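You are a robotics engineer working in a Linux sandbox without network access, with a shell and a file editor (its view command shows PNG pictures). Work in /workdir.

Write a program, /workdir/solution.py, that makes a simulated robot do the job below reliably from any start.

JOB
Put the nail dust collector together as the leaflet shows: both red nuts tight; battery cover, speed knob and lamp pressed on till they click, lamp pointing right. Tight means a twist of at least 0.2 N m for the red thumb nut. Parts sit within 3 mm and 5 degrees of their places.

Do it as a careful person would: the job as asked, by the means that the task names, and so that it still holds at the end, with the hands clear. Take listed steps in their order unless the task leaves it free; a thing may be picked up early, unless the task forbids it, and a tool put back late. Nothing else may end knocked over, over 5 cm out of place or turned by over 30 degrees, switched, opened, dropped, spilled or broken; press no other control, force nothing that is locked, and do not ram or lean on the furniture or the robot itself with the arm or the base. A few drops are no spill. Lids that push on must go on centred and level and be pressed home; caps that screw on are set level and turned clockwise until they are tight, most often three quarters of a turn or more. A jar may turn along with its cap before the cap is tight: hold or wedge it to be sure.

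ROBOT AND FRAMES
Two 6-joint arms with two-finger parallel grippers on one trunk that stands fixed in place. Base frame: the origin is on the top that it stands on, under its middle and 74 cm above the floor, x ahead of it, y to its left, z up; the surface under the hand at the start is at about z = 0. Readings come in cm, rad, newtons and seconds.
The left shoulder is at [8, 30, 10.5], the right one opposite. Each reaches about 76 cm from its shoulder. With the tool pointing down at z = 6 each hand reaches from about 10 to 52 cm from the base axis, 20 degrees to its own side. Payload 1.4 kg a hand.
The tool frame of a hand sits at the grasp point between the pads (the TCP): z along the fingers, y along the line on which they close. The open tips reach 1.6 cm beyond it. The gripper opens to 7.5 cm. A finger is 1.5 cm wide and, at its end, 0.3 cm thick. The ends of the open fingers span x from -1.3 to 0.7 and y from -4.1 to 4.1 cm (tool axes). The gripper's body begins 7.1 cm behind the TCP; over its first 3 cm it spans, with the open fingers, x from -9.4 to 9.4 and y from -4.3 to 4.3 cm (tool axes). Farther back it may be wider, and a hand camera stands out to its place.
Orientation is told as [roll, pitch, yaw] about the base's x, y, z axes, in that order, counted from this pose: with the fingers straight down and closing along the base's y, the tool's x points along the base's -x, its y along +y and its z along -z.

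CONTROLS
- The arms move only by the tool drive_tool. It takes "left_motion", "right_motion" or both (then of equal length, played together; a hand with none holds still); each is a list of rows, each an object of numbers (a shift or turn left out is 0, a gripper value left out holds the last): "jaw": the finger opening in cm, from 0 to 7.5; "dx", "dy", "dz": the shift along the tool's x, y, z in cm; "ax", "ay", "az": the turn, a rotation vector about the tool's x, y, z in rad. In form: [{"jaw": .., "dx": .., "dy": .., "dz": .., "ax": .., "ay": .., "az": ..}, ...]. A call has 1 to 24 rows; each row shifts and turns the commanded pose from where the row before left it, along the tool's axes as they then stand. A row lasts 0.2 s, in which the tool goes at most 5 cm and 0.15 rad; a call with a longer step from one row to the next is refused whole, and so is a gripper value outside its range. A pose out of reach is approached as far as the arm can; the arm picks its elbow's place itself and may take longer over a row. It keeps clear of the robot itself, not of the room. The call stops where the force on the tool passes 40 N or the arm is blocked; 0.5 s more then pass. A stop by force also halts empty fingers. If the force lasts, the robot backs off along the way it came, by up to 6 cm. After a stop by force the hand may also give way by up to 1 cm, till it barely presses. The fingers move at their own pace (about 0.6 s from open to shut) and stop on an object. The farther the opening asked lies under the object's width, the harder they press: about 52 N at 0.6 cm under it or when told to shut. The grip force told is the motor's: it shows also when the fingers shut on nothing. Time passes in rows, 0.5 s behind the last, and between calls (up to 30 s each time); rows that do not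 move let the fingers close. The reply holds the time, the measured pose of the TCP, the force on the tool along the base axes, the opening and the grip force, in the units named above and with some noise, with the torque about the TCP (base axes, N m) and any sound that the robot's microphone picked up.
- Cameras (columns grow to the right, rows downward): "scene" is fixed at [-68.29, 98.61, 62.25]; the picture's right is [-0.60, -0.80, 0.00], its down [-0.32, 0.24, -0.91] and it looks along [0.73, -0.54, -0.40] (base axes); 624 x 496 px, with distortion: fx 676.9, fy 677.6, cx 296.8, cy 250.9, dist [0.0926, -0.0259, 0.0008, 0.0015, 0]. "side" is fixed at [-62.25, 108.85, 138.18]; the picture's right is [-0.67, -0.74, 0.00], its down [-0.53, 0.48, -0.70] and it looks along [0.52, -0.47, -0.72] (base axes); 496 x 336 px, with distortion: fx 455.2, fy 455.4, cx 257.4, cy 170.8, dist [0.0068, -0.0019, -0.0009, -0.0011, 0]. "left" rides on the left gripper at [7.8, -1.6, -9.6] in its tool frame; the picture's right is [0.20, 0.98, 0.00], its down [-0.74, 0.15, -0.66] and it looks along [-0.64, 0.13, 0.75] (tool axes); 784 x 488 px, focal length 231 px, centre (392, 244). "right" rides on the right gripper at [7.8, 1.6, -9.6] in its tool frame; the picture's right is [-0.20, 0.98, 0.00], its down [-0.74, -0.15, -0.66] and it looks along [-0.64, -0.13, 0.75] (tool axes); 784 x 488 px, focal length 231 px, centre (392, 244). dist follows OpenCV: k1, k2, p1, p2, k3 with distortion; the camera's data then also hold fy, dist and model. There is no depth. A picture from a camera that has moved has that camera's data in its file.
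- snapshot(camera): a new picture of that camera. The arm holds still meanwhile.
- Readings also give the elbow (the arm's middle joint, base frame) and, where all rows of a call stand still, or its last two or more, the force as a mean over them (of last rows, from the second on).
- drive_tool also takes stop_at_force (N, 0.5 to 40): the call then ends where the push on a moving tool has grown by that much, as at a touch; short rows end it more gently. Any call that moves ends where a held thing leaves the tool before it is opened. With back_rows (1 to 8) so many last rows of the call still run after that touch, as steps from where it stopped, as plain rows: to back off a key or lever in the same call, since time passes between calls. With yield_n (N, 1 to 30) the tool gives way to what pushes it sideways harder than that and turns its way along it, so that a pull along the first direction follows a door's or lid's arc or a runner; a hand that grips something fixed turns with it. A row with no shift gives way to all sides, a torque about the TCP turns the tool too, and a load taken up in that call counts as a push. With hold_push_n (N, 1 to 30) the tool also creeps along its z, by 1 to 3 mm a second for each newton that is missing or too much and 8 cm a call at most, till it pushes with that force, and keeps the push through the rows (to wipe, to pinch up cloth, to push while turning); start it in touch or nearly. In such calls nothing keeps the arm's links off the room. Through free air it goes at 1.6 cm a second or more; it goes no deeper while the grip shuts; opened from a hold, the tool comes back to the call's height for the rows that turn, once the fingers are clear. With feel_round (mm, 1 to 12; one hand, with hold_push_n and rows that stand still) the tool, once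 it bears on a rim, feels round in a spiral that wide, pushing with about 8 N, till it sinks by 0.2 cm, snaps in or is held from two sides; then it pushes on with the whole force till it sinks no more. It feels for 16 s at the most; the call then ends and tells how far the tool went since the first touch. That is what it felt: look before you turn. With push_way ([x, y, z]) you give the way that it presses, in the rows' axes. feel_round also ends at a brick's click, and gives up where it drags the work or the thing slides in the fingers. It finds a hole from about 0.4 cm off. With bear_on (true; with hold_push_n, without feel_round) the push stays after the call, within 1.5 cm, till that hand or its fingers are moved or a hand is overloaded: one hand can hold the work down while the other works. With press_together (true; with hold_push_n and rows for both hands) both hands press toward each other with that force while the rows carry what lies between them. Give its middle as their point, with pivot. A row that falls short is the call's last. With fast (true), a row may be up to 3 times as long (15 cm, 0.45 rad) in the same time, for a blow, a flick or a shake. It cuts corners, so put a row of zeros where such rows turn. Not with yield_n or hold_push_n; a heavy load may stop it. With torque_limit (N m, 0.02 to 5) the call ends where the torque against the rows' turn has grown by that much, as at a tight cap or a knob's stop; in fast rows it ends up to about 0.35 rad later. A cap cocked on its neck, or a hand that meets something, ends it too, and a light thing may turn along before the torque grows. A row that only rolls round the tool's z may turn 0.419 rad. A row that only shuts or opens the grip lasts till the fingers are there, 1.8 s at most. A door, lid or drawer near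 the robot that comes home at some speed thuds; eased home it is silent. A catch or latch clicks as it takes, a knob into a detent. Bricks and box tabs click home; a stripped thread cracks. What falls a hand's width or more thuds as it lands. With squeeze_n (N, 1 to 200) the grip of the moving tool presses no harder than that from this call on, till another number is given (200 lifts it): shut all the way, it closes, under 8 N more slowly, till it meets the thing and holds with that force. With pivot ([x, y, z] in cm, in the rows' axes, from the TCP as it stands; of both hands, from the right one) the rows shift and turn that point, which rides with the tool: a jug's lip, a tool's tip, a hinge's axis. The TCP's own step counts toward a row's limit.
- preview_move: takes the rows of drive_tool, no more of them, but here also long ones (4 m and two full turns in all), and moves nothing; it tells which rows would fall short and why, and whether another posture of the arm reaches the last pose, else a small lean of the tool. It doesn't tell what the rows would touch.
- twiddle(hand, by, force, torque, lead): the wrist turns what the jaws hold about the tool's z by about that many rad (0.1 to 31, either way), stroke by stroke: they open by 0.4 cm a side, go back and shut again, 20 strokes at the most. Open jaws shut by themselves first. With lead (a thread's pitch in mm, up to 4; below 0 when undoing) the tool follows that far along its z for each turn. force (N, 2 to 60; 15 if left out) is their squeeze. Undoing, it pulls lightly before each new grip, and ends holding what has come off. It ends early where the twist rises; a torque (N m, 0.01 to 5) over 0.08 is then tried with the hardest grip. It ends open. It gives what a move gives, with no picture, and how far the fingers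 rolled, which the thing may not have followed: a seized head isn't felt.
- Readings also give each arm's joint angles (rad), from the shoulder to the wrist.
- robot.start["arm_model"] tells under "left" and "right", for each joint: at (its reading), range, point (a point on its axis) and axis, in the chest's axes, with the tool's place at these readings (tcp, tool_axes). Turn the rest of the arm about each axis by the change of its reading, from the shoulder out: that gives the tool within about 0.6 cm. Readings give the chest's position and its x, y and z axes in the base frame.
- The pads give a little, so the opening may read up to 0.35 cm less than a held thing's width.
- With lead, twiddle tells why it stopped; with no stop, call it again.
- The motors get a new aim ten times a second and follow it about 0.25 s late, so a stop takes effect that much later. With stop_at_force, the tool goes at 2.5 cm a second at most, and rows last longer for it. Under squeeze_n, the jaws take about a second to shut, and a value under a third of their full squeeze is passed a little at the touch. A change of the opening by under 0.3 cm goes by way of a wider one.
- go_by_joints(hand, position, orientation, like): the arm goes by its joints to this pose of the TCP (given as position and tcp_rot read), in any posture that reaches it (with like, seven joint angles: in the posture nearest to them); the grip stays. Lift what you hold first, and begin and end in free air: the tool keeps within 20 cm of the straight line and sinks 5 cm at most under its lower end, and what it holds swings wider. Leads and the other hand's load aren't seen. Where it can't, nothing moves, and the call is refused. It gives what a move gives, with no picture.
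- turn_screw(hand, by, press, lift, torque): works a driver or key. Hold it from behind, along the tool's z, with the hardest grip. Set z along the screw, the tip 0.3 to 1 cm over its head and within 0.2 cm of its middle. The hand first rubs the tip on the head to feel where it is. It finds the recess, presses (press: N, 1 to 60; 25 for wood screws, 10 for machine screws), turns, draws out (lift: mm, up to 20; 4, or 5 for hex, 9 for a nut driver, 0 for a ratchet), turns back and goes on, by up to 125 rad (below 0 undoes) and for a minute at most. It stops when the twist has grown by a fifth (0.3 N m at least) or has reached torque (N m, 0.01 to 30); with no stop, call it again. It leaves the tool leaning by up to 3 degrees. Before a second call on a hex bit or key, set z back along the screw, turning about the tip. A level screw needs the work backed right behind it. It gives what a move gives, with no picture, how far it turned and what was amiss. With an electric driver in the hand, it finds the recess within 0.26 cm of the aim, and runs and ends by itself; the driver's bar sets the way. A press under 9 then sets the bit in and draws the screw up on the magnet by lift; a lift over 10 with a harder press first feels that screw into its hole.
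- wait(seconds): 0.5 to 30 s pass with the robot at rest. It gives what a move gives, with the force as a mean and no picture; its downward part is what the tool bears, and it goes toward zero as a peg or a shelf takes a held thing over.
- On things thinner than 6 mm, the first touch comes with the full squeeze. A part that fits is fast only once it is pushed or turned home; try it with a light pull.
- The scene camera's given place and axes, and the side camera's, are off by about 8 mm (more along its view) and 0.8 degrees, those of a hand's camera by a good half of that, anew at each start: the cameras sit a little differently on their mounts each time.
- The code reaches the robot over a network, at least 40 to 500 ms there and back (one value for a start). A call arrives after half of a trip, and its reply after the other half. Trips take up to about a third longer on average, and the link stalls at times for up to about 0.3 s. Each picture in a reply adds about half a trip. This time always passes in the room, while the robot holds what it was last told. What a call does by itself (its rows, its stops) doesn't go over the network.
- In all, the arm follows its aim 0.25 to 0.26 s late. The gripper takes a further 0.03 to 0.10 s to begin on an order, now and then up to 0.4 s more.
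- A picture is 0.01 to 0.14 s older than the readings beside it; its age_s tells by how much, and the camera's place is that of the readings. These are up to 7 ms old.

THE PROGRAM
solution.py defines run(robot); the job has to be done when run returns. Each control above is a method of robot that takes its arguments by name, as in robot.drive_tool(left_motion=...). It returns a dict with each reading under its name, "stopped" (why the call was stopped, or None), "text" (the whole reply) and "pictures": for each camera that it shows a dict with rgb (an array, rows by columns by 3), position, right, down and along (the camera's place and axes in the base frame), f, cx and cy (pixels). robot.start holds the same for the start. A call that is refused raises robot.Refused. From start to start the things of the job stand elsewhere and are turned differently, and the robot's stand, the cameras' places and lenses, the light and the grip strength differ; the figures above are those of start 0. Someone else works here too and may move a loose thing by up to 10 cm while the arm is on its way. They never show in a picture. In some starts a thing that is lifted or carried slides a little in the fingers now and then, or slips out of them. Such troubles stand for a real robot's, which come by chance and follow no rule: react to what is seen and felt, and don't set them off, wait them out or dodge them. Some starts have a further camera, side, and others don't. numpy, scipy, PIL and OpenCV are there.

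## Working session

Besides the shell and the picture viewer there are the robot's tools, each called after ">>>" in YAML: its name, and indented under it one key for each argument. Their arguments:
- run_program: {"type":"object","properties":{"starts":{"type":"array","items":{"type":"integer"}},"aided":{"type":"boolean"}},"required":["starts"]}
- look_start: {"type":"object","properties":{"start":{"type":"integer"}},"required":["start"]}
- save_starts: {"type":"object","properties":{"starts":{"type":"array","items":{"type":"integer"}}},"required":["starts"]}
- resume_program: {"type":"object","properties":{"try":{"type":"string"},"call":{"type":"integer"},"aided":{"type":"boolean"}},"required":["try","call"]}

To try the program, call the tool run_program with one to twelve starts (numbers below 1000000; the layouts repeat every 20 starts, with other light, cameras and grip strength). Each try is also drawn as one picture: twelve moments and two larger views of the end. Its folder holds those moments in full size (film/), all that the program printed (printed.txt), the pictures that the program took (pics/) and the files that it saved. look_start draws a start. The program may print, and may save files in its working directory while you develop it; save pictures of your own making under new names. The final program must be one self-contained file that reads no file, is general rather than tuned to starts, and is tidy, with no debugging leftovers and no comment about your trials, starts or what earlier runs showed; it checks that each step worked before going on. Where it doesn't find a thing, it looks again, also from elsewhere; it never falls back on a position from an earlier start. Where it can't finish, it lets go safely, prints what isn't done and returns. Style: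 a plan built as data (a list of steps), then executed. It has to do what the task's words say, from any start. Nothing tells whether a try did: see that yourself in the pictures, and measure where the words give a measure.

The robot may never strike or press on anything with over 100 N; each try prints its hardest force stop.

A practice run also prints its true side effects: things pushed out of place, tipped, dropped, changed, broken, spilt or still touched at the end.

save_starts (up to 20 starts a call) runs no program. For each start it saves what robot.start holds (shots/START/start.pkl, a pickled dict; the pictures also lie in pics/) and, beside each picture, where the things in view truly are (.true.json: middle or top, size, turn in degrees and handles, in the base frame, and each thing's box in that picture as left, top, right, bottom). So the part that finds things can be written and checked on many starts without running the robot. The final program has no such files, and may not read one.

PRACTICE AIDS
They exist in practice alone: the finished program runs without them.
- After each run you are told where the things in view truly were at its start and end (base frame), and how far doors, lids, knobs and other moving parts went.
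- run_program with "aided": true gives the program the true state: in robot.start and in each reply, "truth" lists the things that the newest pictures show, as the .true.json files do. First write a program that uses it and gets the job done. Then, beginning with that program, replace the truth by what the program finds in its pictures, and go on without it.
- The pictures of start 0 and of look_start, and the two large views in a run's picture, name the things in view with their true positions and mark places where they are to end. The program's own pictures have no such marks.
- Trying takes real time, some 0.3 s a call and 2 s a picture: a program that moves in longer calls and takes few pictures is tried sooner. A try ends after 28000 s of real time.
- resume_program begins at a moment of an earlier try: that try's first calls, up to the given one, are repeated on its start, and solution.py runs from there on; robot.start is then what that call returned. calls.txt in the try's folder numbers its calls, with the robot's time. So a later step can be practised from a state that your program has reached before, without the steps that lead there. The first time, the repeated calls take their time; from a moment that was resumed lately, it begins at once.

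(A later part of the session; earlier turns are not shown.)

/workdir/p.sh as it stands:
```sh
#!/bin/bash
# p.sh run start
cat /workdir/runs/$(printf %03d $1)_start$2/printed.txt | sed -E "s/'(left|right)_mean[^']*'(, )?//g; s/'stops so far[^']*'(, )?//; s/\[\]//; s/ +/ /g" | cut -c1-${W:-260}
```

>>> run_program:
  starts: [40,41,42,43,44,45,46,47,48,49,51,52]
  aided: true

```text
start 40: the program ran to its end; ended at 1396 s after 856 calls; force stops 0; side effects: none; picture: runs/028_start40/film.png
truly, at the start (base frame, cm): dust collector housing middle [29.5, 27.4, 4.8], turned 85.0 degrees; fan unit middle [16.3, 0.2, 2.0], turned 140.0 degrees; pleated filter middle [19.4, 57.0, 1.3], turned -152.0 degrees; metal grille middle [49.1, 60.6, 0.9], turned 158.0 degrees; battery pack middle [39.6, -6.0, 1.2], turned -130.0 degrees; dust brush middle [7.6, -14.9, 3.4], turned -162.0 degrees; wrist rest middle [58.2, -13.6, 1.7], turned -165.0 degrees; red thumb nut middle [38.5, -33.2, 0.8], turned 54.0 degrees; red thumb nut middle [28.1, -22.3, 0.8], turned 95.0 degrees; battery cover middle [38.4, -16.9, 0.9], turned -79.0 degrees; speed knob middle [30.1, 5.4, 0.9], turned 180.0 degrees; clip-on lamp middle [24.9, -14.6, 4.9], turned -42.0 degrees; dust collector leaflet middle [57.6, 19.5, 13.3], turned -82.0 degrees
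truly, at the end (base frame, cm): dust collector housing middle [29.5, 27.3, 4.8], turned 84.0 degrees; fan unit middle [32.0, 27.1, 2.9], turned -95.0 degrees; pleated filter middle [32.0, 27.0, 6.5], turned -96.0 degrees; metal grille middle [32.0, 27.1, 8.8], turned 85.0 degrees; battery pack middle [30.7, 13.3, 8.7], turned -95.0 degrees; dust brush middle [25.9, 41.5, 10.9], turned -47.0 degrees; wrist rest middle [21.2, 0.6, 1.7], turned -30.0 degrees; red thumb nut middle [32.6, 33.1, 4.1], turned 150.0 degrees; battery cover middle [30.7, 13.3, 9.4], turned 85.0 degrees; speed knob middle [36.3, 40.5, 9.5], turned -111.0 degrees; clip-on lamp middle [22.8, 15.8, 13.5], turned 85.0 degrees; sealed teal polish bottle middle [-17.4, -39.3, 3.6], turned -169.0 degrees
                                                                                                                                                                                                                                                                                                                                                                                                                                                                                                                                                                                                                                                                                                                                                                                                                                                                                                                                                                                                                                                                                                                                                                                                                                                                                                                                                                                                                                                                                                                                                                                                                                                                               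                                                                                                                                                                                                                                                                                                                                                                                                                                                                                                                                                                                                                                                                                                                                                                                                                                                                                        
FAILED ['place wrist rest']

start 41: the program ran to its end; ended at 1170 s after 550 calls; force stops 0; side effects: none; picture: runs/028_start41/film.png
truly, at the start (base frame, cm): dust collector housing middle [37.7, 23.0, 4.8], turned -86.0 degrees; fan unit middle [21.2, -11.6, 2.0], turned -168.0 degrees; pleated filter middle [20.7, 50.1, 1.3], turned -177.0 degrees; metal grille middle [51.4, 56.1, 0.9], turned -38.0 degrees; battery pack middle [22.2, -25.7, 1.2], turned -78.0 degrees; dust brush middle [51.5, -33.1, 3.4], turned -72.0 degrees; wrist rest middle [49.3, -11.5, 1.7], turned -90.0 degrees; red thumb nut middle [14.1, 14.0, 0.8], turned -74.0 degrees; red thumb nut middle [65.1, -7.3, 0.8], turned -32.0 degrees; battery cover middle [37.4, -12.3, 0.9], turned 75.0 degrees; speed knob middle [36.6, -1.4, 0.9], turned -129.0 degrees; clip-on lamp middle [43.7, -26.9, 4.9], turned -12.0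 degrees; dust collector leaflet middle [63.1, 18.8, 13.3], turned -90.0 degrees
truly, at the end (base frame, cm): dust collector housing middle [37.6, 23.1, 4.8], turned -86.0 degrees; pleated filter middle [35.2, 22.9, 6.5], turned 94.0 degrees; metal grille middle [35.2, 22.8, 8.8], turned -86.0 degrees; battery pack middle [34.0, 36.6, 8.7], turned 94.0 degrees; dust brush middle [56.1, -25.7, 1.6], turned -58.0 degrees; wrist rest middle [49.3, -11.5, 1.7], turned -90.0 degrees; red thumb nut middle [34.7, 28.9, 4.1], turned -37.0 degrees; battery cover middle [37.4, -12.3, 0.9], turned 75.0 degrees; speed knob middle [36.6, -1.4, 0.9], turned -129.0 degrees; clip-on lamp middle [43.7, -26.9, 4.9], turned -12.0 degrees; dust collector leaflet middle [63.1, 19.2, 13.3], turned -90.0 degrees
                                                                                                                                                                                                                                                                                                                                                                                                                                                                                                                                                                                                                                                                                                                                                                                                                                                                                                                                                                                                                                                                                                                                                                                                                                                                                                                                                                                                                                                                                                                                                                                                                                                        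                                                                                                                                                                                                                                                                                                                                                                                                                                                                                                                                                                                                                                                                                                                                                                                                                              
FAILED ['press on battery cover', 'press on speed knob', 'place wrist rest', 'press on lamp', 'place brush']

start 42: the program ran to its end; ended at 1042 s after 565 calls; force stops 0; side effects: none; picture: runs/028_start42/film.png
truly, at the start (base frame, cm): dust collector housing middle [26.1, -6.3, 4.8], turned -16.0 degrees; fan unit middle [28.6, -32.7, 2.0], turned -88.0 degrees; pleated filter middle [24.2, 27.0, 1.3], turned -96.0 degrees; metal grille middle [55.3, 27.9, 0.9], turned -150.0 degrees; battery pack middle [11.5, -50.5, 1.2], turned 26.0 degrees; dust brush middle [30.7, -65.5, 3.4], turned 46.0 degrees; wrist rest middle [57.1, -49.1, 1.7], turned -114.0 degrees; red thumb nut middle [21.0, -53.5, 0.8], turned -26.0 degrees; red thumb nut middle [17.9, -39.2, 0.8], turned -109.0 degrees; battery cover middle [36.8, -47.0, 0.9], turned -93.0 degrees; speed knob middle [39.1, -34.7, 0.9], turned 18.0 degrees; clip-on lamp middle [28.7, -49.2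, 4.9], turned 96.0 degrees; sealed red polish bottle middle [-17.4, -62.3, 3.6], turned -180.0 degrees; sealed teal polish bottle middle [-17.4, -69.3, 3.6], turned -169.0 degrees; dust collector leaflet middle [59.0, -10.2, 13.3], turned -94.0 degrees; sealed white polish bottle middle [-17.4, -76.3, 2.9], turned -158.0 degrees
truly, at the end (base frame, cm): dust collector housing middle [26.1, -6.2, 4.8], turned -16.0 degrees; fan unit middle [25.4, -8.7, 2.9], turned -16.0 degrees; pleated filter middle [25.3, -8.7, 6.5], turned -16.0 degrees; metal grille middle [25.3, -8.6, 8.8], turned 164.0 degrees; dust brush middle [40.6, -5.4, 10.9], turned 135.0 degrees; wrist rest middle [56.7, -48.9, 1.7], turned -115.0 degrees; red thumb nut middle [19.6, -6.9, 4.1], turned 70.0 degrees; red thumb nut middle [31.1, -10.3, 4.1], turned -17.0 degrees; battery cover middle [12.1, -4.7, 9.4], turned -16.0 degrees; speed knob middle [37.7, -15.4, 9.5], turned 46.0 degrees; clip-on lamp middle [16.0, 2.6, 13.5], turned -16.0 degrees; folded purple t-shirt middle [26.6, 82.3, 0.9], turned -91.0 degrees; sealed red polish bottle middle [-17.4, -62.3, 3.6], turned -180.0 degrees
                                                                                                                                                                                                                                                                                                                                                                                                                                                                                                                                                                                                                                                                                                                                                                                                                                                                                                                                                                                                                                                                                                                                                                                                                                                        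                                                                                                                                                                                                                                                                                                                                                                                                                                                                                                                                                                                                                                                                                                                                                                                                                                                                                                                                                                                                                                                                                                                                                                                                                                                                                                               
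FAILED ['place wrist rest']

start 43: the program ran to its end; ended at 1262 s after 714 calls; force stops 0; side effects: none; picture: runs/028_start43/film.png
truly, at the start (base frame, cm): dust collector housing middle [24.7, 5.4, 4.8], turned 176.0 degrees; fan unit middle [17.5, -19.1, 2.0], turned -10.0 degrees; pleated filter middle [22.7, 28.8, 1.3], turned -1.0 degrees; metal grille middle [48.7, 53.0, 0.9], turned 135.0 degrees; battery pack middle [23.6, -32.1, 1.2], turned -3.0 degrees; dust brush middle [46.1, -25.7, 3.4], turned -85.0 degrees; wrist rest middle [55.2, -21.2, 1.7], turned 90.0 degrees; red thumb nut middle [38.0, -12.0, 0.8], turned -60.0 degrees; red thumb nut middle [29.9, -21.5, 0.8], turned 161.0 degrees; battery cover middle [38.3, -27.3, 0.9], turned -81.0 degrees; speed knob middle [40.2, -20.1, 0.9], turned 52.0 degrees; clip-on lamp middle [37.6, -42.0, 4.9], turned 157.0 degrees; dust collector leaflet middle [61.0, 14.8, 13.3], turned -92.0 degrees
truly, at the end (base frame, cm): dust collector housing middle [24.6, 5.4, 4.8], turned 176.0 degrees; fan unit middle [24.8, 7.8, 2.9], turned 177.0 degrees; pleated filter middle [24.7, 7.9, 6.5], turned -4.0 degrees; metal grille middle [24.7, 7.8, 8.8], turned -3.0 degrees; battery pack middle [38.6, 6.9, 8.7], turned 176.0 degrees; dust brush middle [10.5, 1.1, 10.9], turned -13.0 degrees; wrist rest middle [24.2, -1.9, 10.2], turned -3.0 degrees; battery cover middle [38.5, 7.0, 9.4], turned -4.0 degrees; speed knob middle [11.2, 11.7, 9.5], turned 125.0 degrees; clip-on lamp middle [36.4, -1.0, 13.5], turned 176.0 degrees; sealed teal polish bottle middle [-17.4, -49.3, 3.6], turned -169.0 degrees; sealed white polish bottle middle [-17.4, -56.3, 2.9], turned -158.0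 degrees; sealed red polish bottle middle [-17.4, -42.3, 3.6], turned -180.0 degrees
                                                                                                                                                                                                                                                                                                                                                                                                                                                                                                                                                                                                                                                                                                                                                                                                                                                                                                                                                                                                                                                                                                                                                                                                                                                                                                                                                                                                                                                                                                                                                                                                                                                                                                                                                                                                                                                                                                                                                                                                                                                                                                                                                                                                                                                                                                                                                                                                           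                                                                                                                                                                              
ALL OK []

start 44: the program ran to its end; ended at 398 s after 199 calls; force stops 0; side effects: none; picture: runs/028_start44/film.png
truly, at the start (base frame, cm): dust collector housing middle [33.1, 23.5, 4.8], turned 4.0 degrees; fan unit middle [11.2, -12.9, 2.0], turned 172.0 degrees; pleated filter middle [26.7, 50.5, 1.3], turned -130.0 degrees; metal grille middle [54.2, 47.5, 0.9], turned 169.0 degrees; battery pack middle [33.5, -30.1, 1.2], turned 80.0 degrees; dust brush middle [16.0, 3.4, 3.4], turned 139.0 degrees; wrist rest middle [34.6, 3.5, 1.7], turned 24.0 degrees; red thumb nut middle [13.0, -33.4, 0.8], turned 3.0 degrees; red thumb nut middle [32.8, -16.8, 0.8], turned -66.0 degrees; battery cover middle [44.8, -33.4, 0.9], turned -144.0 degrees; speed knob middle [44.4, -25.4, 0.9], turned 152.0 degrees; clip-on lamp middle [28.1, -40.5, 4.9], turned -174.0 degrees; dust collector leaflet middle [61.9, 7.2, 13.3], turned -90.0 degrees
truly, at the end (base frame, cm): dust collector housing middle [33.1, 23.5, 4.8], turned 4.0 degrees; fan unit middle [33.2, 21.0, 2.9], turned 4.0 degrees; pleated filter middle [26.7, 50.5, 1.3], turned -130.0 degrees; metal grille middle [54.2, 47.5, 0.9], turned 169.0 degrees; battery pack middle [19.6, 20.0, 8.7], turned -176.0 degrees; dust brush middle [16.0, 3.4, 3.4], turned 139.0 degrees; wrist rest middle [34.6, 3.5, 1.7], turned 24.0 degrees; red thumb nut middle [39.2, 21.5, 4.7], turned -143.0 degrees; red thumb nut middle [32.8, -16.8, 0.8], turned -66.0 degrees; battery cover middle [19.5, 20.0, 9.4],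 turned 4.0 degrees; speed knob middle [44.4, -25.4, 0.9], turned 152.0 degrees; clip-on lamp middle [21.8, -40.6, 1.8], turned -139.0 degrees
                                                                                                                                                                                                                                                                                                                                                                                                                                                                                                                                                                                                                                                                                                                                                                                                                                                                                                                                                                                                                                                                                                                                                                                                                                                                                                                                                                                                                                                                                                                                                                                                                                                                                                                                                                                                                                                                                                                                                                                                                                                                                                                                                                                                                                                                                                                                                 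                                                                 
FAILED ['place first nut', 'tighten first nut', 'tighten second nut', 'place filter', 'place grille', 'press on speed knob', 'place wrist rest', 'press on lamp', 'place brush']

start 45: the program ran to its end; ended at 1041 s after 507 calls; force stops 0; side effects: none; picture: runs/028_start45/film.png
truly, at the start (base frame, cm): dust collector housing middle [35.1, 19.6, 4.8], turned -88.0 degrees; fan unit middle [18.8, -7.6, 2.0], turned -141.0 degrees; pleated filter middle [17.9, 50.6, 1.3], turned -18.0 degrees; metal grille middle [45.2, 60.5, 0.9], turned -63.0 degrees; battery pack middle [17.0, -19.9, 1.2], turned -75.0 degrees; dust brush middle [13.2, 11.1, 3.4], turned 12.0 degrees; wrist rest middle [48.3, -11.1, 1.7], turned -92.0 degrees; red thumb nut middle [62.8, -14.1, 0.8], turned -16.0 degrees; red thumb nut middle [49.1, 16.8, 0.8], turned -140.0 degrees; battery cover middle [34.5, -8.1, 0.9], turned -102.0 degrees; speed knob middle [41.2, -1.0, 0.9], turned -29.0 degrees; clip-on lamp middle [39.2, -29.8, 4.9], turned -158.0 degrees; dust collector leaflet middle [62.2, 14.3, 13.3], turned -90.0 degrees
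truly, at the end (base frame, cm): dust collector housing middle [35.1, 19.6, 4.8], turned -88.0 degrees; fan unit middle [32.6, 19.5, 2.9], turned -88.0 degrees; pleated filter middle [32.6, 19.6, 6.5], turned -88.0 degrees; metal grille middle [32.7, 19.4, 8.8], turned -88.0 degrees; battery pack middle [32.1, 33.3, 8.7], turned -88.0 degrees; dust brush middle [13.2, 11.1, 3.4], turned 12.0 degrees; wrist rest middle [48.3, -11.1, 1.7], turned -92.0 degrees; battery cover middle [34.5, -8.1, 0.9], turned -102.0 degrees; speed knob middle [41.2, -1.0, 0.9], turned -29.0 degrees; clip-on lamp middle [39.2, -29.8, 4.9], turned -158.0 degrees; dust collector leaflet middle [63.8, 14.3, 13.3], turned -92.0 degrees
                                                                                                                                                                                                                                                                                                                                                                                                                                                                                                                                                                                                                                                                                                                                                                                                                                                                                                                                                                                                                                                                                                                                                                                                                                                                                                                                                                                                                                                                                                                                                                                                                                                                                                                                             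                                                                                                                                                                                                                                                                                                                                                                                                                                                                                                                                                                                                                                                                                                                                                                             
FAILED ['place grille', 'press on battery cover', 'press on speed knob']

start 46: the program ran to its end; ended at 686 s after 312 calls; force stops 0; side effects: none; picture: runs/028_start46/film.png
truly, at the start (base frame, cm): dust collector housing middle [31.9, 21.2, 4.8], turned -104.0 degrees; fan unit middle [17.2, -7.9, 2.0], turned -104.0 degrees; pleated filter middle [21.6, 54.8, 1.3], turned 134.0 degrees; metal grille middle [58.4, 56.2, 0.9], turned -66.0 degrees; battery pack middle [22.4, -27.1, 1.2], turned 16.0 degrees; dust brush middle [54.2, -7.2, 3.4], turned -45.0 degrees; wrist rest middle [49.1, -23.2, 1.7], turned -73.0 degrees; red thumb nut middle [43.1, -2.2, 0.8], turned -155.0 degrees; red thumb nut middle [36.6, -5.9, 0.8], turned 56.0 degrees; battery cover middle [33.2, -20.0, 0.9], turned -84.0 degrees; speed knob middle [36.0, -0.5, 0.9], turned 104.0 degrees; clip-on lamp middle [36.2, -29.1, 4.9], turned -100.0 degrees; dust collector leaflet middle [62.9, 20.3, 13.3], turned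 -89.0 degrees
truly, at the end (base frame, cm): dust collector housing middle [31.8, 21.3, 4.8], turned -104.0 degrees; fan unit middle [29.3, 21.9, 2.9], turned -104.0 degrees; pleated filter middle [21.6, 54.8, 1.3], turned 134.0 degrees; metal grille middle [58.4, 56.2, 0.9], turned -66.0 degrees; battery pack middle [22.4, -27.1, 1.2], turned 16.0 degrees; dust brush middle [33.3, 6.8, 10.9], turned -13.0 degrees; wrist rest middle [49.1, -23.2, 1.7], turned -73.0 degrees; red thumb nut middle [27.9, 16.1, 4.7], turned -141.0 degrees; red thumb nut middle [30.8, 27.8, 4.1], turned 169.0 degrees; battery cover middle [33.2, -20.0, 0.9], turned -84.0 degrees; speed knob middle [23.2, 9.3, 9.5], turned 90.0 degrees; clip-on lamp middle [36.2, -29.1, 4.9], turned -100.0 degrees; sealed white polish bottle middle [-17.4, -46.3, 2.9], turned -158.0 degrees; sealed teal polish bottle middle [-17.4, -39.3, 3.6], turned -169.0 degrees; sealed red polish bottle middle [-17.4, -32.3, 3.6], turned -180.0 degrees
                                                                                                                                                                                                                                                                                                                                                                                                                                                                                                                                                                                                                                                                                                                                                                                                                                                                                                                                                                                                                                                                                                                                                                                                                                                                                                                                                                                                                                 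                                                                                                                                                                                                                                                                                                                                                                                                                                                                                                                                                                                                                                                                                                                                                                                                                                                                                                                                                                                                
FAILED ['place second nut', 'tighten second nut', 'place filter', 'place grille', 'place battery', 'press on battery cover', 'place wrist rest', 'press on lamp']

start 47: the program ran to its end; ended at 1193 s after 624 calls; force stops 0; side effects: none; picture: runs/028_start47/film.png
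truly, at the start (base frame, cm): dust collector housing middle [32.9, 24.5, 4.8], turned -91.0 degrees; fan unit middle [21.8, -2.3, 2.0], turned -109.0 degrees; pleated filter middle [8.7, 48.3, 1.3], turned 66.0 degrees; metal grille middle [46.7, 60.7, 0.9], turned 155.0 degrees; battery pack middle [16.7, -28.7, 1.2], turned 104.0 degrees; dust brush middle [37.7, 2.3, 3.4], turned -22.0 degrees; wrist rest middle [60.3, -15.9, 1.7], turned 82.0 degrees; red thumb nut middle [36.8, -20.4, 0.8], turned -114.0 degrees; red thumb nut middle [16.3, 16.4, 0.8], turned -109.0 degrees; battery cover middle [37.7, -12.9, 0.9], turned -114.0 degrees; speed knob middle [39.0, -3.6, 0.9], turned -73.0 degrees; clip-on lamp middle [28.1, -17.6, 4.9], turned 82.0 degrees; dust collector leaflet middle [60.5, 23.2, 13.3], turned -83.0 degrees
truly, at the end (base frame, cm): dust collector housing middle [32.8, 24.8, 4.8], turned -91.0 degrees; fan unit middle [30.2, 24.8, 2.9], turned -91.0 degrees; pleated filter middle [7.4, 46.2, 1.3], turned 64.0 degrees; metal grille middle [30.4, 24.7, 8.8], turned 88.0 degrees; battery pack middle [15.9, -28.9, 1.2], turned 104.0 degrees; dust brush middle [37.4, 10.9, 10.9], turned 8.0 degrees; wrist rest middle [60.3, -15.9, 1.7], turned 82.0 degrees; red thumb nut middle [30.4, 30.8, 4.1], turned -50.0 degrees; battery cover middle [30.6, 38.6, 9.4], turned -91.0 degrees; speed knob middle [27.0, 11.1, 9.5], turned -59.0 degrees; clip-on lamp middle [28.1, -17.6, 4.9], turned 82.0 degrees
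                                                                                                                                                                                                                                                                                                                                                                                                                                                                                                                                                                                                                                                                                                                                                                                                                                                                                                                                                                                                                                                                                                                                                                                                                                                                                                                                                                                                                                                                                                                                                                                                                                                                                                                                                                                                                                                                                                                                                                                                                                                                                                                                                                                                                                                                                                                                                                                                                                                                                                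                     
FAILED ['place filter', 'place battery', 'place wrist rest', 'press on lamp']

start 48: the program ran to its end; ended at 1208 s after 715 calls; force stops 0; side effects: none; picture: runs/028_start48/film.png
truly, at the start (base frame, cm): dust collector housing middle [29.3, 18.7, 4.8], turned -86.0 degrees; fan unit middle [27.2, -8.8, 2.0], turned -89.0 degrees; pleated filter middle [13.3, 49.5, 1.3], turned 71.0 degrees; metal grille middle [41.0, 55.1, 0.9], turned -125.0 degrees; battery pack middle [28.4, -27.1, 1.2], turned 78.0 degrees; dust brush middle [47.7, -1.4, 3.4], turned 82.0 degrees; wrist rest middle [60.6, -16.3, 1.7], turned -48.0 degrees; red thumb nut middle [9.9, -0.5, 0.8], turned -115.0 degrees; red thumb nut middle [19.3, -9.1, 0.8], turned 1.0 degrees; battery cover middle [40.2, -21.4, 0.9], turned -125.0 degrees; speed knob middle [43.5, -6.9, 0.9], turned -104.0 degrees; clip-on lamp middle [44.1, -32.9, 4.9], turned 8.0 degrees; dust collector leaflet middle [62.8, 18.8, 13.3], turned -92.0 degrees
truly, at the end (base frame, cm): dust collector housing middle [29.3, 18.7, 4.8], turned -86.0 degrees; fan unit middle [26.8, 18.5, 2.9], turned 94.0 degrees; pleated filter middle [26.8, 18.5, 6.5], turned -86.0 degrees; metal grille middle [26.9, 18.6, 8.8], turned 94.0 degrees; battery pack middle [25.8, 32.4, 8.7], turned -86.0 degrees; dust brush middle [35.3, 5.3, 10.9], turned 102.0 degrees; wrist rest middle [36.5, 19.3, 10.2], turned 94.0 degrees; red thumb nut middle [26.4, 24.5, 4.1], turned -62.0 degrees; red thumb nut middle [27.3, 12.6, 4.1], turned 39.0 degrees; battery cover middle [25.8, 32.3, 9.4], turned 94.0 degrees; speed knob middle [24.9, 4.6, 9.5], turned -70.0 degrees; clip-on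 lamp middle [34.0, 31.3, 13.5], turned -86.0 degrees; sealed white polish bottle middle [-17.4, -46.3, 2.9], turned -158.0 degrees; sealed teal polish bottle middle [-17.4, -39.3, 3.6], turned -169.0 degrees
                                                                                                                                                                                                                                                                                                                                                                                                                                                                                                                                                                                                                                                                                                                                                                                                                                                                                                                                                                                                                                                                                                                                                                                                                                                                                                                                                                                                                                                                                                                                                                                                                                                                                                                                                                                                                                                                                                                                                                                                                                                                                                                                                                                                                                                                               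                                                                                                                                                                                                                                                                                                          
ALL OK []

start 49: the program ran to its end; ended at 965 s after 561 calls; force stops 0; side effects: none; picture: runs/028_start49/film.png
truly, at the start (base frame, cm): dust collector housing middle [23.8, 4.2, 4.8], turned -4.0 degrees; fan unit middle [20.5, -29.4, 2.0], turned -89.0 degrees; pleated filter middle [30.5, 32.1, 1.3], turned -52.0 degrees; metal grille middle [58.2, 33.1, 0.9], turned 172.0 degrees; battery pack middle [31.0, -16.1, 1.2], turned -88.0 degrees; dust brush middle [34.0, -48.6, 3.4], turned -156.0 degrees; wrist rest middle [48.6, -35.6, 1.7], turned -94.0 degrees; red thumb nut middle [46.4, 8.0, 0.8], turned 6.0 degrees; red thumb nut middle [60.8, -29.5, 0.8], turned 23.0 degrees; battery cover middle [34.6, -40.3, 0.9], turned -78.0 degrees; speed knob middle [39.4, -31.8, 0.9], turned -64.0 degrees; clip-on lamp middle [20.4, -49.1, 4.9], turned -37.0 degrees; dust collector leaflet middle [62.7, 0.7, 13.3], turned -89.0 degrees
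truly, at the end (base frame, cm): dust collector housing middle [23.7, 4.1, 4.8], turned -5.0 degrees; fan unit middle [23.6, 1.5, 2.9], turned -5.0 degrees; pleated filter middle [23.4, 1.6, 6.5], turned -5.0 degrees; metal grille middle [23.4, 1.6, 8.8], turned 175.0 degrees; battery pack middle [9.8, 2.8, 8.7], turned -5.0 degrees; dust brush middle [38.0, 7.8, 10.9], turned -56.0 degrees; wrist rest middle [24.3, 11.3, 10.2], turned -5.0 degrees; red thumb nut middle [17.5, 2.1, 4.1], turned -147.0 degrees; red thumb nut middle [29.5, 1.0, 4.1], turned 51.0 degrees; battery cover middle [9.8, 2.8, 9.4], turned -6.0 degrees; speed knob middle [37.0, -2.6, 9.5], turned 98.0 degrees; sealed red polish bottle middle [-17.4, -52.3, 3.6], turned -180.0 degrees; sealed teal polish bottle middle [-17.4, -59.3, 3.6], turned -169.0 degrees
                                                                                                                                                                                                                                                                                                                                                                                                                                                                                                                                                                                                                                                                                                                                                                                                                                                                                                                                                                                                                                                                                                                                                                                                                                                                                                                                                                                                                                                                                                                                                                                                                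                                                                                                                                                                                                                                                                                                                                                                                                                                                                                                                                                                                                                                                                                                                                                                                                                                                                                                                                                                         
ALL OK []

start 51: the program ran to its end; ended at 727 s after 351 calls; force stops 0; side effects: dc filter is still touched; picture: runs/028_start51/film.png
truly, at the start (base frame, cm): dust collector housing middle [36.3, -7.2, 4.8], turned -95.0 degrees; fan unit middle [22.0, -34.5, 2.0], turned 13.0 degrees; pleated filter middle [26.5, 31.8, 1.3], turned -100.0 degrees; metal grille middle [56.6, 24.6, 0.9], turned -180.0 degrees; battery pack middle [59.0, -50.4, 1.2], turned -135.0 degrees; dust brush middle [35.8, -31.6, 3.4], turned -78.0 degrees; wrist rest middle [48.7, -39.2, 1.7], turned -91.0 degrees; red thumb nut middle [16.2, -15.7, 0.8], turned -14.0 degrees; red thumb nut middle [27.5, -60.6, 0.8], turned 177.0 degrees; battery cover middle [28.2, -49.5, 0.9], turned -67.0 degrees; speed knob middle [41.8, -38.1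, 0.9], turned -79.0 degrees; clip-on lamp middle [39.6, -53.7, 4.9], turned 78.0 degrees; sealed red polish bottle middle [-17.4, -62.3, 3.6], turned -180.0 degrees; sealed teal polish bottle middle [-17.4, -69.3, 3.6], turned -169.0 degrees; dust collector leaflet middle [63.0, -8.2, 13.3], turned -91.0 degrees
truly, at the end (base frame, cm): dust collector housing middle [36.2, -7.1, 4.8], turned -95.0 degrees; fan unit middle [33.7, -6.9, 2.9], turned 84.0 degrees; pleated filter middle [41.6, -1.8, 16.6], turned 109.0 degrees; metal grille middle [56.6, 24.6, 0.9], turned -180.0 degrees; battery pack middle [59.0, -50.4, 1.2], turned -135.0 degrees; dust brush middle [35.8, -31.6, 3.4], turned -78.0 degrees; wrist rest middle [48.7, -39.2, 1.7], turned -91.0 degrees; red thumb nut middle [33.2, -12.9, 4.1], turned -97.0 degrees; red thumb nut middle [34.3, -0.9, 4.1], turned -180.0 degrees; battery cover middle [28.2, -49.5, 0.9], turned -67.0 degrees; speed knob middle [41.8, -38.1, 0.9], turned -79.0 degrees; clip-on lamp middle [39.6, -53.7, 4.9], turned 78.0 degrees; dust collector leaflet middle [63.0, -8.2, 13.3], turned -91.0 degrees; sealed red polish bottle middle [-17.4, -62.3, 3.6], turned -180.0 degrees
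                                                                                                                                                                                                                                                                                                                                                                                                                                                                                                                                                                                                                                                                                                                                                                                                                                                                                                                                                                                                                                                                                                                                                                                                                                                                                                                                                                                                                                                                                                                                                                                                                                                                                                                                                                                                                                                                                                                                                                                                                                                                                                                                                                                                                                                                                                                                                                                                                                                                                                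                                                                           
FAILED ['place filter']

start 52: the program ran to its end; ended at 900 s after 515 calls; force stops 0; side effects: none; picture: runs/028_start52/film.png
truly, at the start (base frame, cm): dust collector housing middle [25.7, -5.4, 4.8], turned -161.0 degrees; fan unit middle [20.4, -34.6, 2.0], turned 92.0 degrees; pleated filter middle [26.8, 24.5, 1.3], turned 50.0 degrees; metal grille middle [53.4, 28.9, 0.9], turned -170.0 degrees; battery pack middle [39.7, -63.5, 1.2], turned 22.0 degrees; dust brush middle [11.6, -46.2, 3.4], turned -118.0 degrees; wrist rest middle [45.7, -44.5, 1.7], turned -3.0 degrees; red thumb nut middle [52.6, -54.4, 0.8], turned -69.0 degrees; red thumb nut middle [35.2, -31.5, 0.8], turned 10.0 degrees; battery cover middle [20.7, -49.8, 0.9], turned 0.0 degrees; speed knob middle [29.3, -39.8, 0.9], turned -110.0 degrees; clip-on lamp middle [27.5, -59.3, 4.9], turned -70.0 degrees; dust collector leaflet middle [61.1, -11.1, 13.3], turned -88.0 degrees
truly, at the end (base frame, cm): dust collector housing middle [25.7, -5.4, 4.8], turned -161.0 degrees; fan unit middle [24.9, -3.0, 2.9], turned -161.0 degrees; pleated filter middle [24.9, -3.0, 6.5], turned -161.0 degrees; metal grille middle [53.4, 28.9, 0.9], turned -170.0 degrees; battery pack middle [37.9, 1.4, 8.7], turned -161.0 degrees; dust brush middle [14.3, -14.6, 10.9], turned 21.0 degrees; wrist rest middle [28.0, -12.3, 10.2], turned 19.0 degrees; red thumb nut middle [19.2, -5.0, 4.1], turned -32.0 degrees; red thumb nut middle [30.6, -1.1, 4.1], turned 106.0 degrees; battery cover middle [37.9, 1.4, 9.4], turned 19.0 degrees; speed knob middle [32.6, -35.6, 0.9], turned -122.0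 degrees; clip-on lamp middle [27.5, -59.3, 4.9], turned -70.0 degrees; folded purple t-shirt middle [26.6, 82.3, 0.9], turned -91.0 degrees; sealed red polish bottle middle [-17.4, -62.3, 3.6], turned -180.0 degrees
                                                                                                                                                                                                                                                                                                                                                                                                                                                                                                                                                                                                                                                                                                                                                                                                                                                                                                                                                                                                                                                                                                                                                                                                                                                                                                                                                                                                                                                                                                                                                                                                                                                                                                                                                                                                                                                                                                                                                                                                                                                                                                                                                                                                                                                                       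                                                                                                                                                                                                                                        
FAILED ['place grille', 'press on speed knob', 'place wrist rest', 'press on lamp']
```

```bash
cd /workdir; ls -ld --time-style=full-iso runs/028*/printed.txt | cut -c24-
```

```text
t 157220 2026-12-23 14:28:39.785572673 +0000 runs/028_start40/printed.txt
t  92296 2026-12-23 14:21:50.593591050 +0000 runs/028_start41/printed.txt
t  87690 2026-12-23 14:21:14.221592683 +0000 runs/028_start42/printed.txt
t 110688 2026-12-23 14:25:09.989582095 +0000 runs/028_start43/printed.txt
t  42009 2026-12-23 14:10:10.521622489 +0000 runs/028_start44/printed.txt
t  84886 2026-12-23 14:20:44.497594018 +0000 runs/028_start45/printed.txt
t  55107 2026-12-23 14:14:23.641611122 +0000 runs/028_start46/printed.txt
t 101439 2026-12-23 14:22:35.345589040 +0000 runs/028_start47/printed.txt
t 108491 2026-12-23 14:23:49.545585708 +0000 runs/028_start48/printed.txt
t  86926 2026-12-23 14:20:09.597595585 +0000 runs/028_start49/printed.txt
t  55955 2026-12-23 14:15:34.485607940 +0000 runs/028_start51/printed.txt
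t  85710 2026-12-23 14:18:32.557599943 +0000 runs/028_start52/printed.txt
```

```bash
cd /workdir; cat > tr.sh <<'E'
#!/bin/bash
# tr.sh run : troubles
for d in runs/$(printf %03d $1)_start*; do s=${d##*start}; echo "--- $s"; W=400 bash p.sh $1 $s | awk '/^ #/{n=$1} /^(place|press on|tighten|survey|withdraw|inspect|check)[a-z ]*:|Error|Trouble:/{print n, substr($0,1,130)} /heard/&&!/heard: snap/{print n, substr($0,index($0,"heard"),60)}' | awk '{k=$0; sub(/^[^ ]* /,"",k); if(k==p){printf " +"} else {printf "\n%s",$0}; p=k}' | tail -n +2; echo; done
E
bash tr.sh 28
```

```text
--- 40
#407 place filter: stopped in row 7 (left hand): the held thing left the tool; the commanded pose is now the measured one
#476 place grille: the grille is not where it should be
#674 place wrist rest: the wrist rest is not where it should be
#745 place wrist rest: the wrist rest does not go in +
--- 41
#221 place second nut: a pose is out of the right arm's reach
#368 place filter: the filter is not where it should be
#470 place battery: stopped in row 7 (left hand): the held thing left the tool; the commanded pose is now the measured one
#509  raise LinAlgError("SVD did not converge")
#509 numpy.linalg.LinAlgError: SVD did not converge
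#523 press on speed knob: the speed knob is not where it should be
#525 ValueError: cannot convert float NaN to integer
#525 place wrist rest: the wrist rest or its seat is out of reach + +
#525 press on lamp: the lamp or its seat is out of reach + +
#539 place brush: the housing is not where it should be
#541 ValueError: cannot convert float NaN to integer
#550 heard: thud']
#550  raise LinAlgError("SVD did not converge")
#550 numpy.linalg.LinAlgError: SVD did not converge
--- 42
#479 place wrist rest: the wrist rest is not where it should be
#487 place wrist rest: the wrist rest or its seat is out of reach +
--- 43
#435 place grille: the grille is not where it should be +
#614 place wrist rest: the wrist rest is not where it should be
--- 44
#76  raise LinAlgError("SVD did not converge")
#76 numpy.linalg.LinAlgError: SVD did not converge
#90 tighten first nut: the first nut is not where it should be
#93  raise LinAlgError("SVD did not converge")
#93 numpy.linalg.LinAlgError: SVD did not converge
#145 tighten second nut: there is no room to turn the second nut + +
#148 place filter: the filter or its seat is out of reach + +
#148 place grille: the grille or its seat is out of reach + +
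#196 press on speed knob: the speed knob or its seat is out of reach + +
#199 place wrist rest: the wrist rest or its seat is out of reach + +
#199 press on lamp: the lamp or its seat is out of reach + +
#199 place brush: the brush or its seat is out of reach + +
--- 45
#392 place grille: the grille is not where it should be
#461 place grille: the grille does not go in
#471 place grille: the grille is not where it should be
#503  raise LinAlgError("SVD did not converge")
#503 numpy.linalg.LinAlgError: SVD did not converge
#506 ValueError: cannot convert float NaN to integer +
--- 46
#199  raise LinAlgError("SVD did not converge")
#199 numpy.linalg.LinAlgError: SVD did not converge
#227 tighten second nut: there is no room to turn the second nut + +
#230 place filter: the filter or its seat is out of reach + +
#230 place grille: the grille or its seat is out of reach + +
#230 place battery: the battery or its seat is out of reach + +
#230 press on battery cover: the battery cover or its seat is out of reach + +
#280 place wrist rest: the wrist rest or its seat is out of reach + +
#282 press on lamp: the lamp or its seat is out of reach + +
--- 47
#241 tighten first nut: the first nut does not get tight
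#410 place filter: stopped in row 6 (left hand): the held thing left the tool; the commanded pose is now the measured one
#435 place filter: the filter is not where it should be +
#508 place battery: the battery is not where it should be
#517 place battery: the battery or its seat is out of reach +
#578  raise LinAlgError("SVD did not converge")
#578 numpy.linalg.LinAlgError: SVD did not converge
#592 press on lamp: a pose is out of the left arm's reach
#595 ValueError: cannot convert float NaN to integer
--- 48
#411 place grille: the grille is not where it should be +
--- 49

--- 51
#350  raise LinAlgError("SVD did not converge")
#350 numpy.linalg.LinAlgError: SVD did not converge
#350 <run_path>.Trouble: there is no place to put the filter down
--- 52
#384  raise LinAlgError("SVD did not converge")
#384 numpy.linalg.LinAlgError: SVD did not converge
#451 press on speed knob: the speed knob is not where it should be
#455  raise LinAlgError("SVD did not converge")
#455 numpy.linalg.LinAlgError: SVD did not converge
#483 place wrist rest: the wrist rest is not where it should be
#486  raise LinAlgError("SVD did not converge")
#486 numpy.linalg.LinAlgError: SVD did not converge
#488 press on lamp: the lamp or its seat is out of reach + +
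```

```bash
cd /workdir && W=420 bash p.sh 28 44 | sed -n '/STEP 2 /,/LinAlgError: SVD/p' | cut -c1-420
```

```text
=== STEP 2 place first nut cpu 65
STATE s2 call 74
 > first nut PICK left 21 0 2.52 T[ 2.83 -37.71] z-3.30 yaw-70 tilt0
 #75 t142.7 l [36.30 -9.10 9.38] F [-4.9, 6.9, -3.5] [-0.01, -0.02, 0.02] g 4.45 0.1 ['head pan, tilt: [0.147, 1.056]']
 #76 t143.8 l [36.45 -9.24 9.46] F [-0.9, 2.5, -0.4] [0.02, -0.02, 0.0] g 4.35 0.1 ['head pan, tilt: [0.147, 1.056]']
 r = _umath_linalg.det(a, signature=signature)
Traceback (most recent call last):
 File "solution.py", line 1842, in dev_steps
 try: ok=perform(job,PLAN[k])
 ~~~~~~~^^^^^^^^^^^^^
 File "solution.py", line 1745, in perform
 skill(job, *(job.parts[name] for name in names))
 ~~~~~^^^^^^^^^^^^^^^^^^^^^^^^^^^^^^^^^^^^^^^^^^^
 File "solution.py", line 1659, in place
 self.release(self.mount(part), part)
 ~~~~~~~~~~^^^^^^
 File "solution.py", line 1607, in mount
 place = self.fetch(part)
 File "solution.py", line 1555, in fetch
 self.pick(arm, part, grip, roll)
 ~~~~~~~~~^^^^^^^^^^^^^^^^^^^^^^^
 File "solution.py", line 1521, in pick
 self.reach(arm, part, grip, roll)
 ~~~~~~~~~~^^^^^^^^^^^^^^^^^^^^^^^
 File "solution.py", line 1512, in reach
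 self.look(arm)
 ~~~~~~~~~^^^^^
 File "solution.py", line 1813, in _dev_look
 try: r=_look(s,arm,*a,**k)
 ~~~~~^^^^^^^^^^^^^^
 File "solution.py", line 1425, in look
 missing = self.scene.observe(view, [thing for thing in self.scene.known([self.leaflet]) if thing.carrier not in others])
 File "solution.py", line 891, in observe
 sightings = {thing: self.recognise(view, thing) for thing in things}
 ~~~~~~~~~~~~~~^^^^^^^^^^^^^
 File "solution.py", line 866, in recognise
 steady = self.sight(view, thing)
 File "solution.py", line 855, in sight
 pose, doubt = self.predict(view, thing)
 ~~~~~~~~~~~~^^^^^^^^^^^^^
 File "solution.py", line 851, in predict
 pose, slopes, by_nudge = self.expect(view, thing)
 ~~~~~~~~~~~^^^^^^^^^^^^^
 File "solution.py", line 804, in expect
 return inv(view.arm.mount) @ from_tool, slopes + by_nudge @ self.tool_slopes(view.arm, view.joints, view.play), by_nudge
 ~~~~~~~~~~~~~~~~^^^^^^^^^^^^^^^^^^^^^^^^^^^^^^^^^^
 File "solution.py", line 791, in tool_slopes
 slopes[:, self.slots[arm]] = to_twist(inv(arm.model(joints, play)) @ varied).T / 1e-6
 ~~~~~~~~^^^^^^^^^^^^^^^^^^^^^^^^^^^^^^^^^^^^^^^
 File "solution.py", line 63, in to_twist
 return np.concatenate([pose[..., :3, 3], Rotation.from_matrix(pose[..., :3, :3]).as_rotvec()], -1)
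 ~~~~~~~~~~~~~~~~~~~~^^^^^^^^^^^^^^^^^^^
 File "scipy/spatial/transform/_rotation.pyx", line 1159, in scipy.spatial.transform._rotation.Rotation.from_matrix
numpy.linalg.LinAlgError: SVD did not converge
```

```bash
cd /workdir && for s in 41 45 46 47 51 52; do echo $s; W=400 bash p.sh 28 $s | sed -n '1,/LinAlgError: SVD/p' | grep -E "^ File .solution|^ >|^ #" | tail -14 | sed -E 's/ File "solution.py", line [0-9]+, in//' | cut -c1-100 | tail -12 | tr '\n' ';'; echo; done
```

```text
41
 fetch; pick; reach; _dev_look; look; observe; recognise; sight; predict; expect; tool_slopes; to_twist;
45
 fetch; pick; reach; _dev_look; look; observe; recognise; sight; predict; expect; tool_slopes; to_twist;
46
 fetch; pick; reach; _dev_look; look; observe; recognise; sight; predict; expect; tool_slopes; to_twist;
47
 fetch; pick; reach; _dev_look; look; observe; recognise; sight; predict; expect; tool_slopes; to_twist;
51
 place; mount; insert; _dev_look; look; observe; recognise; sight; predict; expect; tool_slopes; to_twist;
52
 fetch; pick; reach; _dev_look; look; observe; recognise; sight; predict; expect; tool_slopes; to_twist;
```

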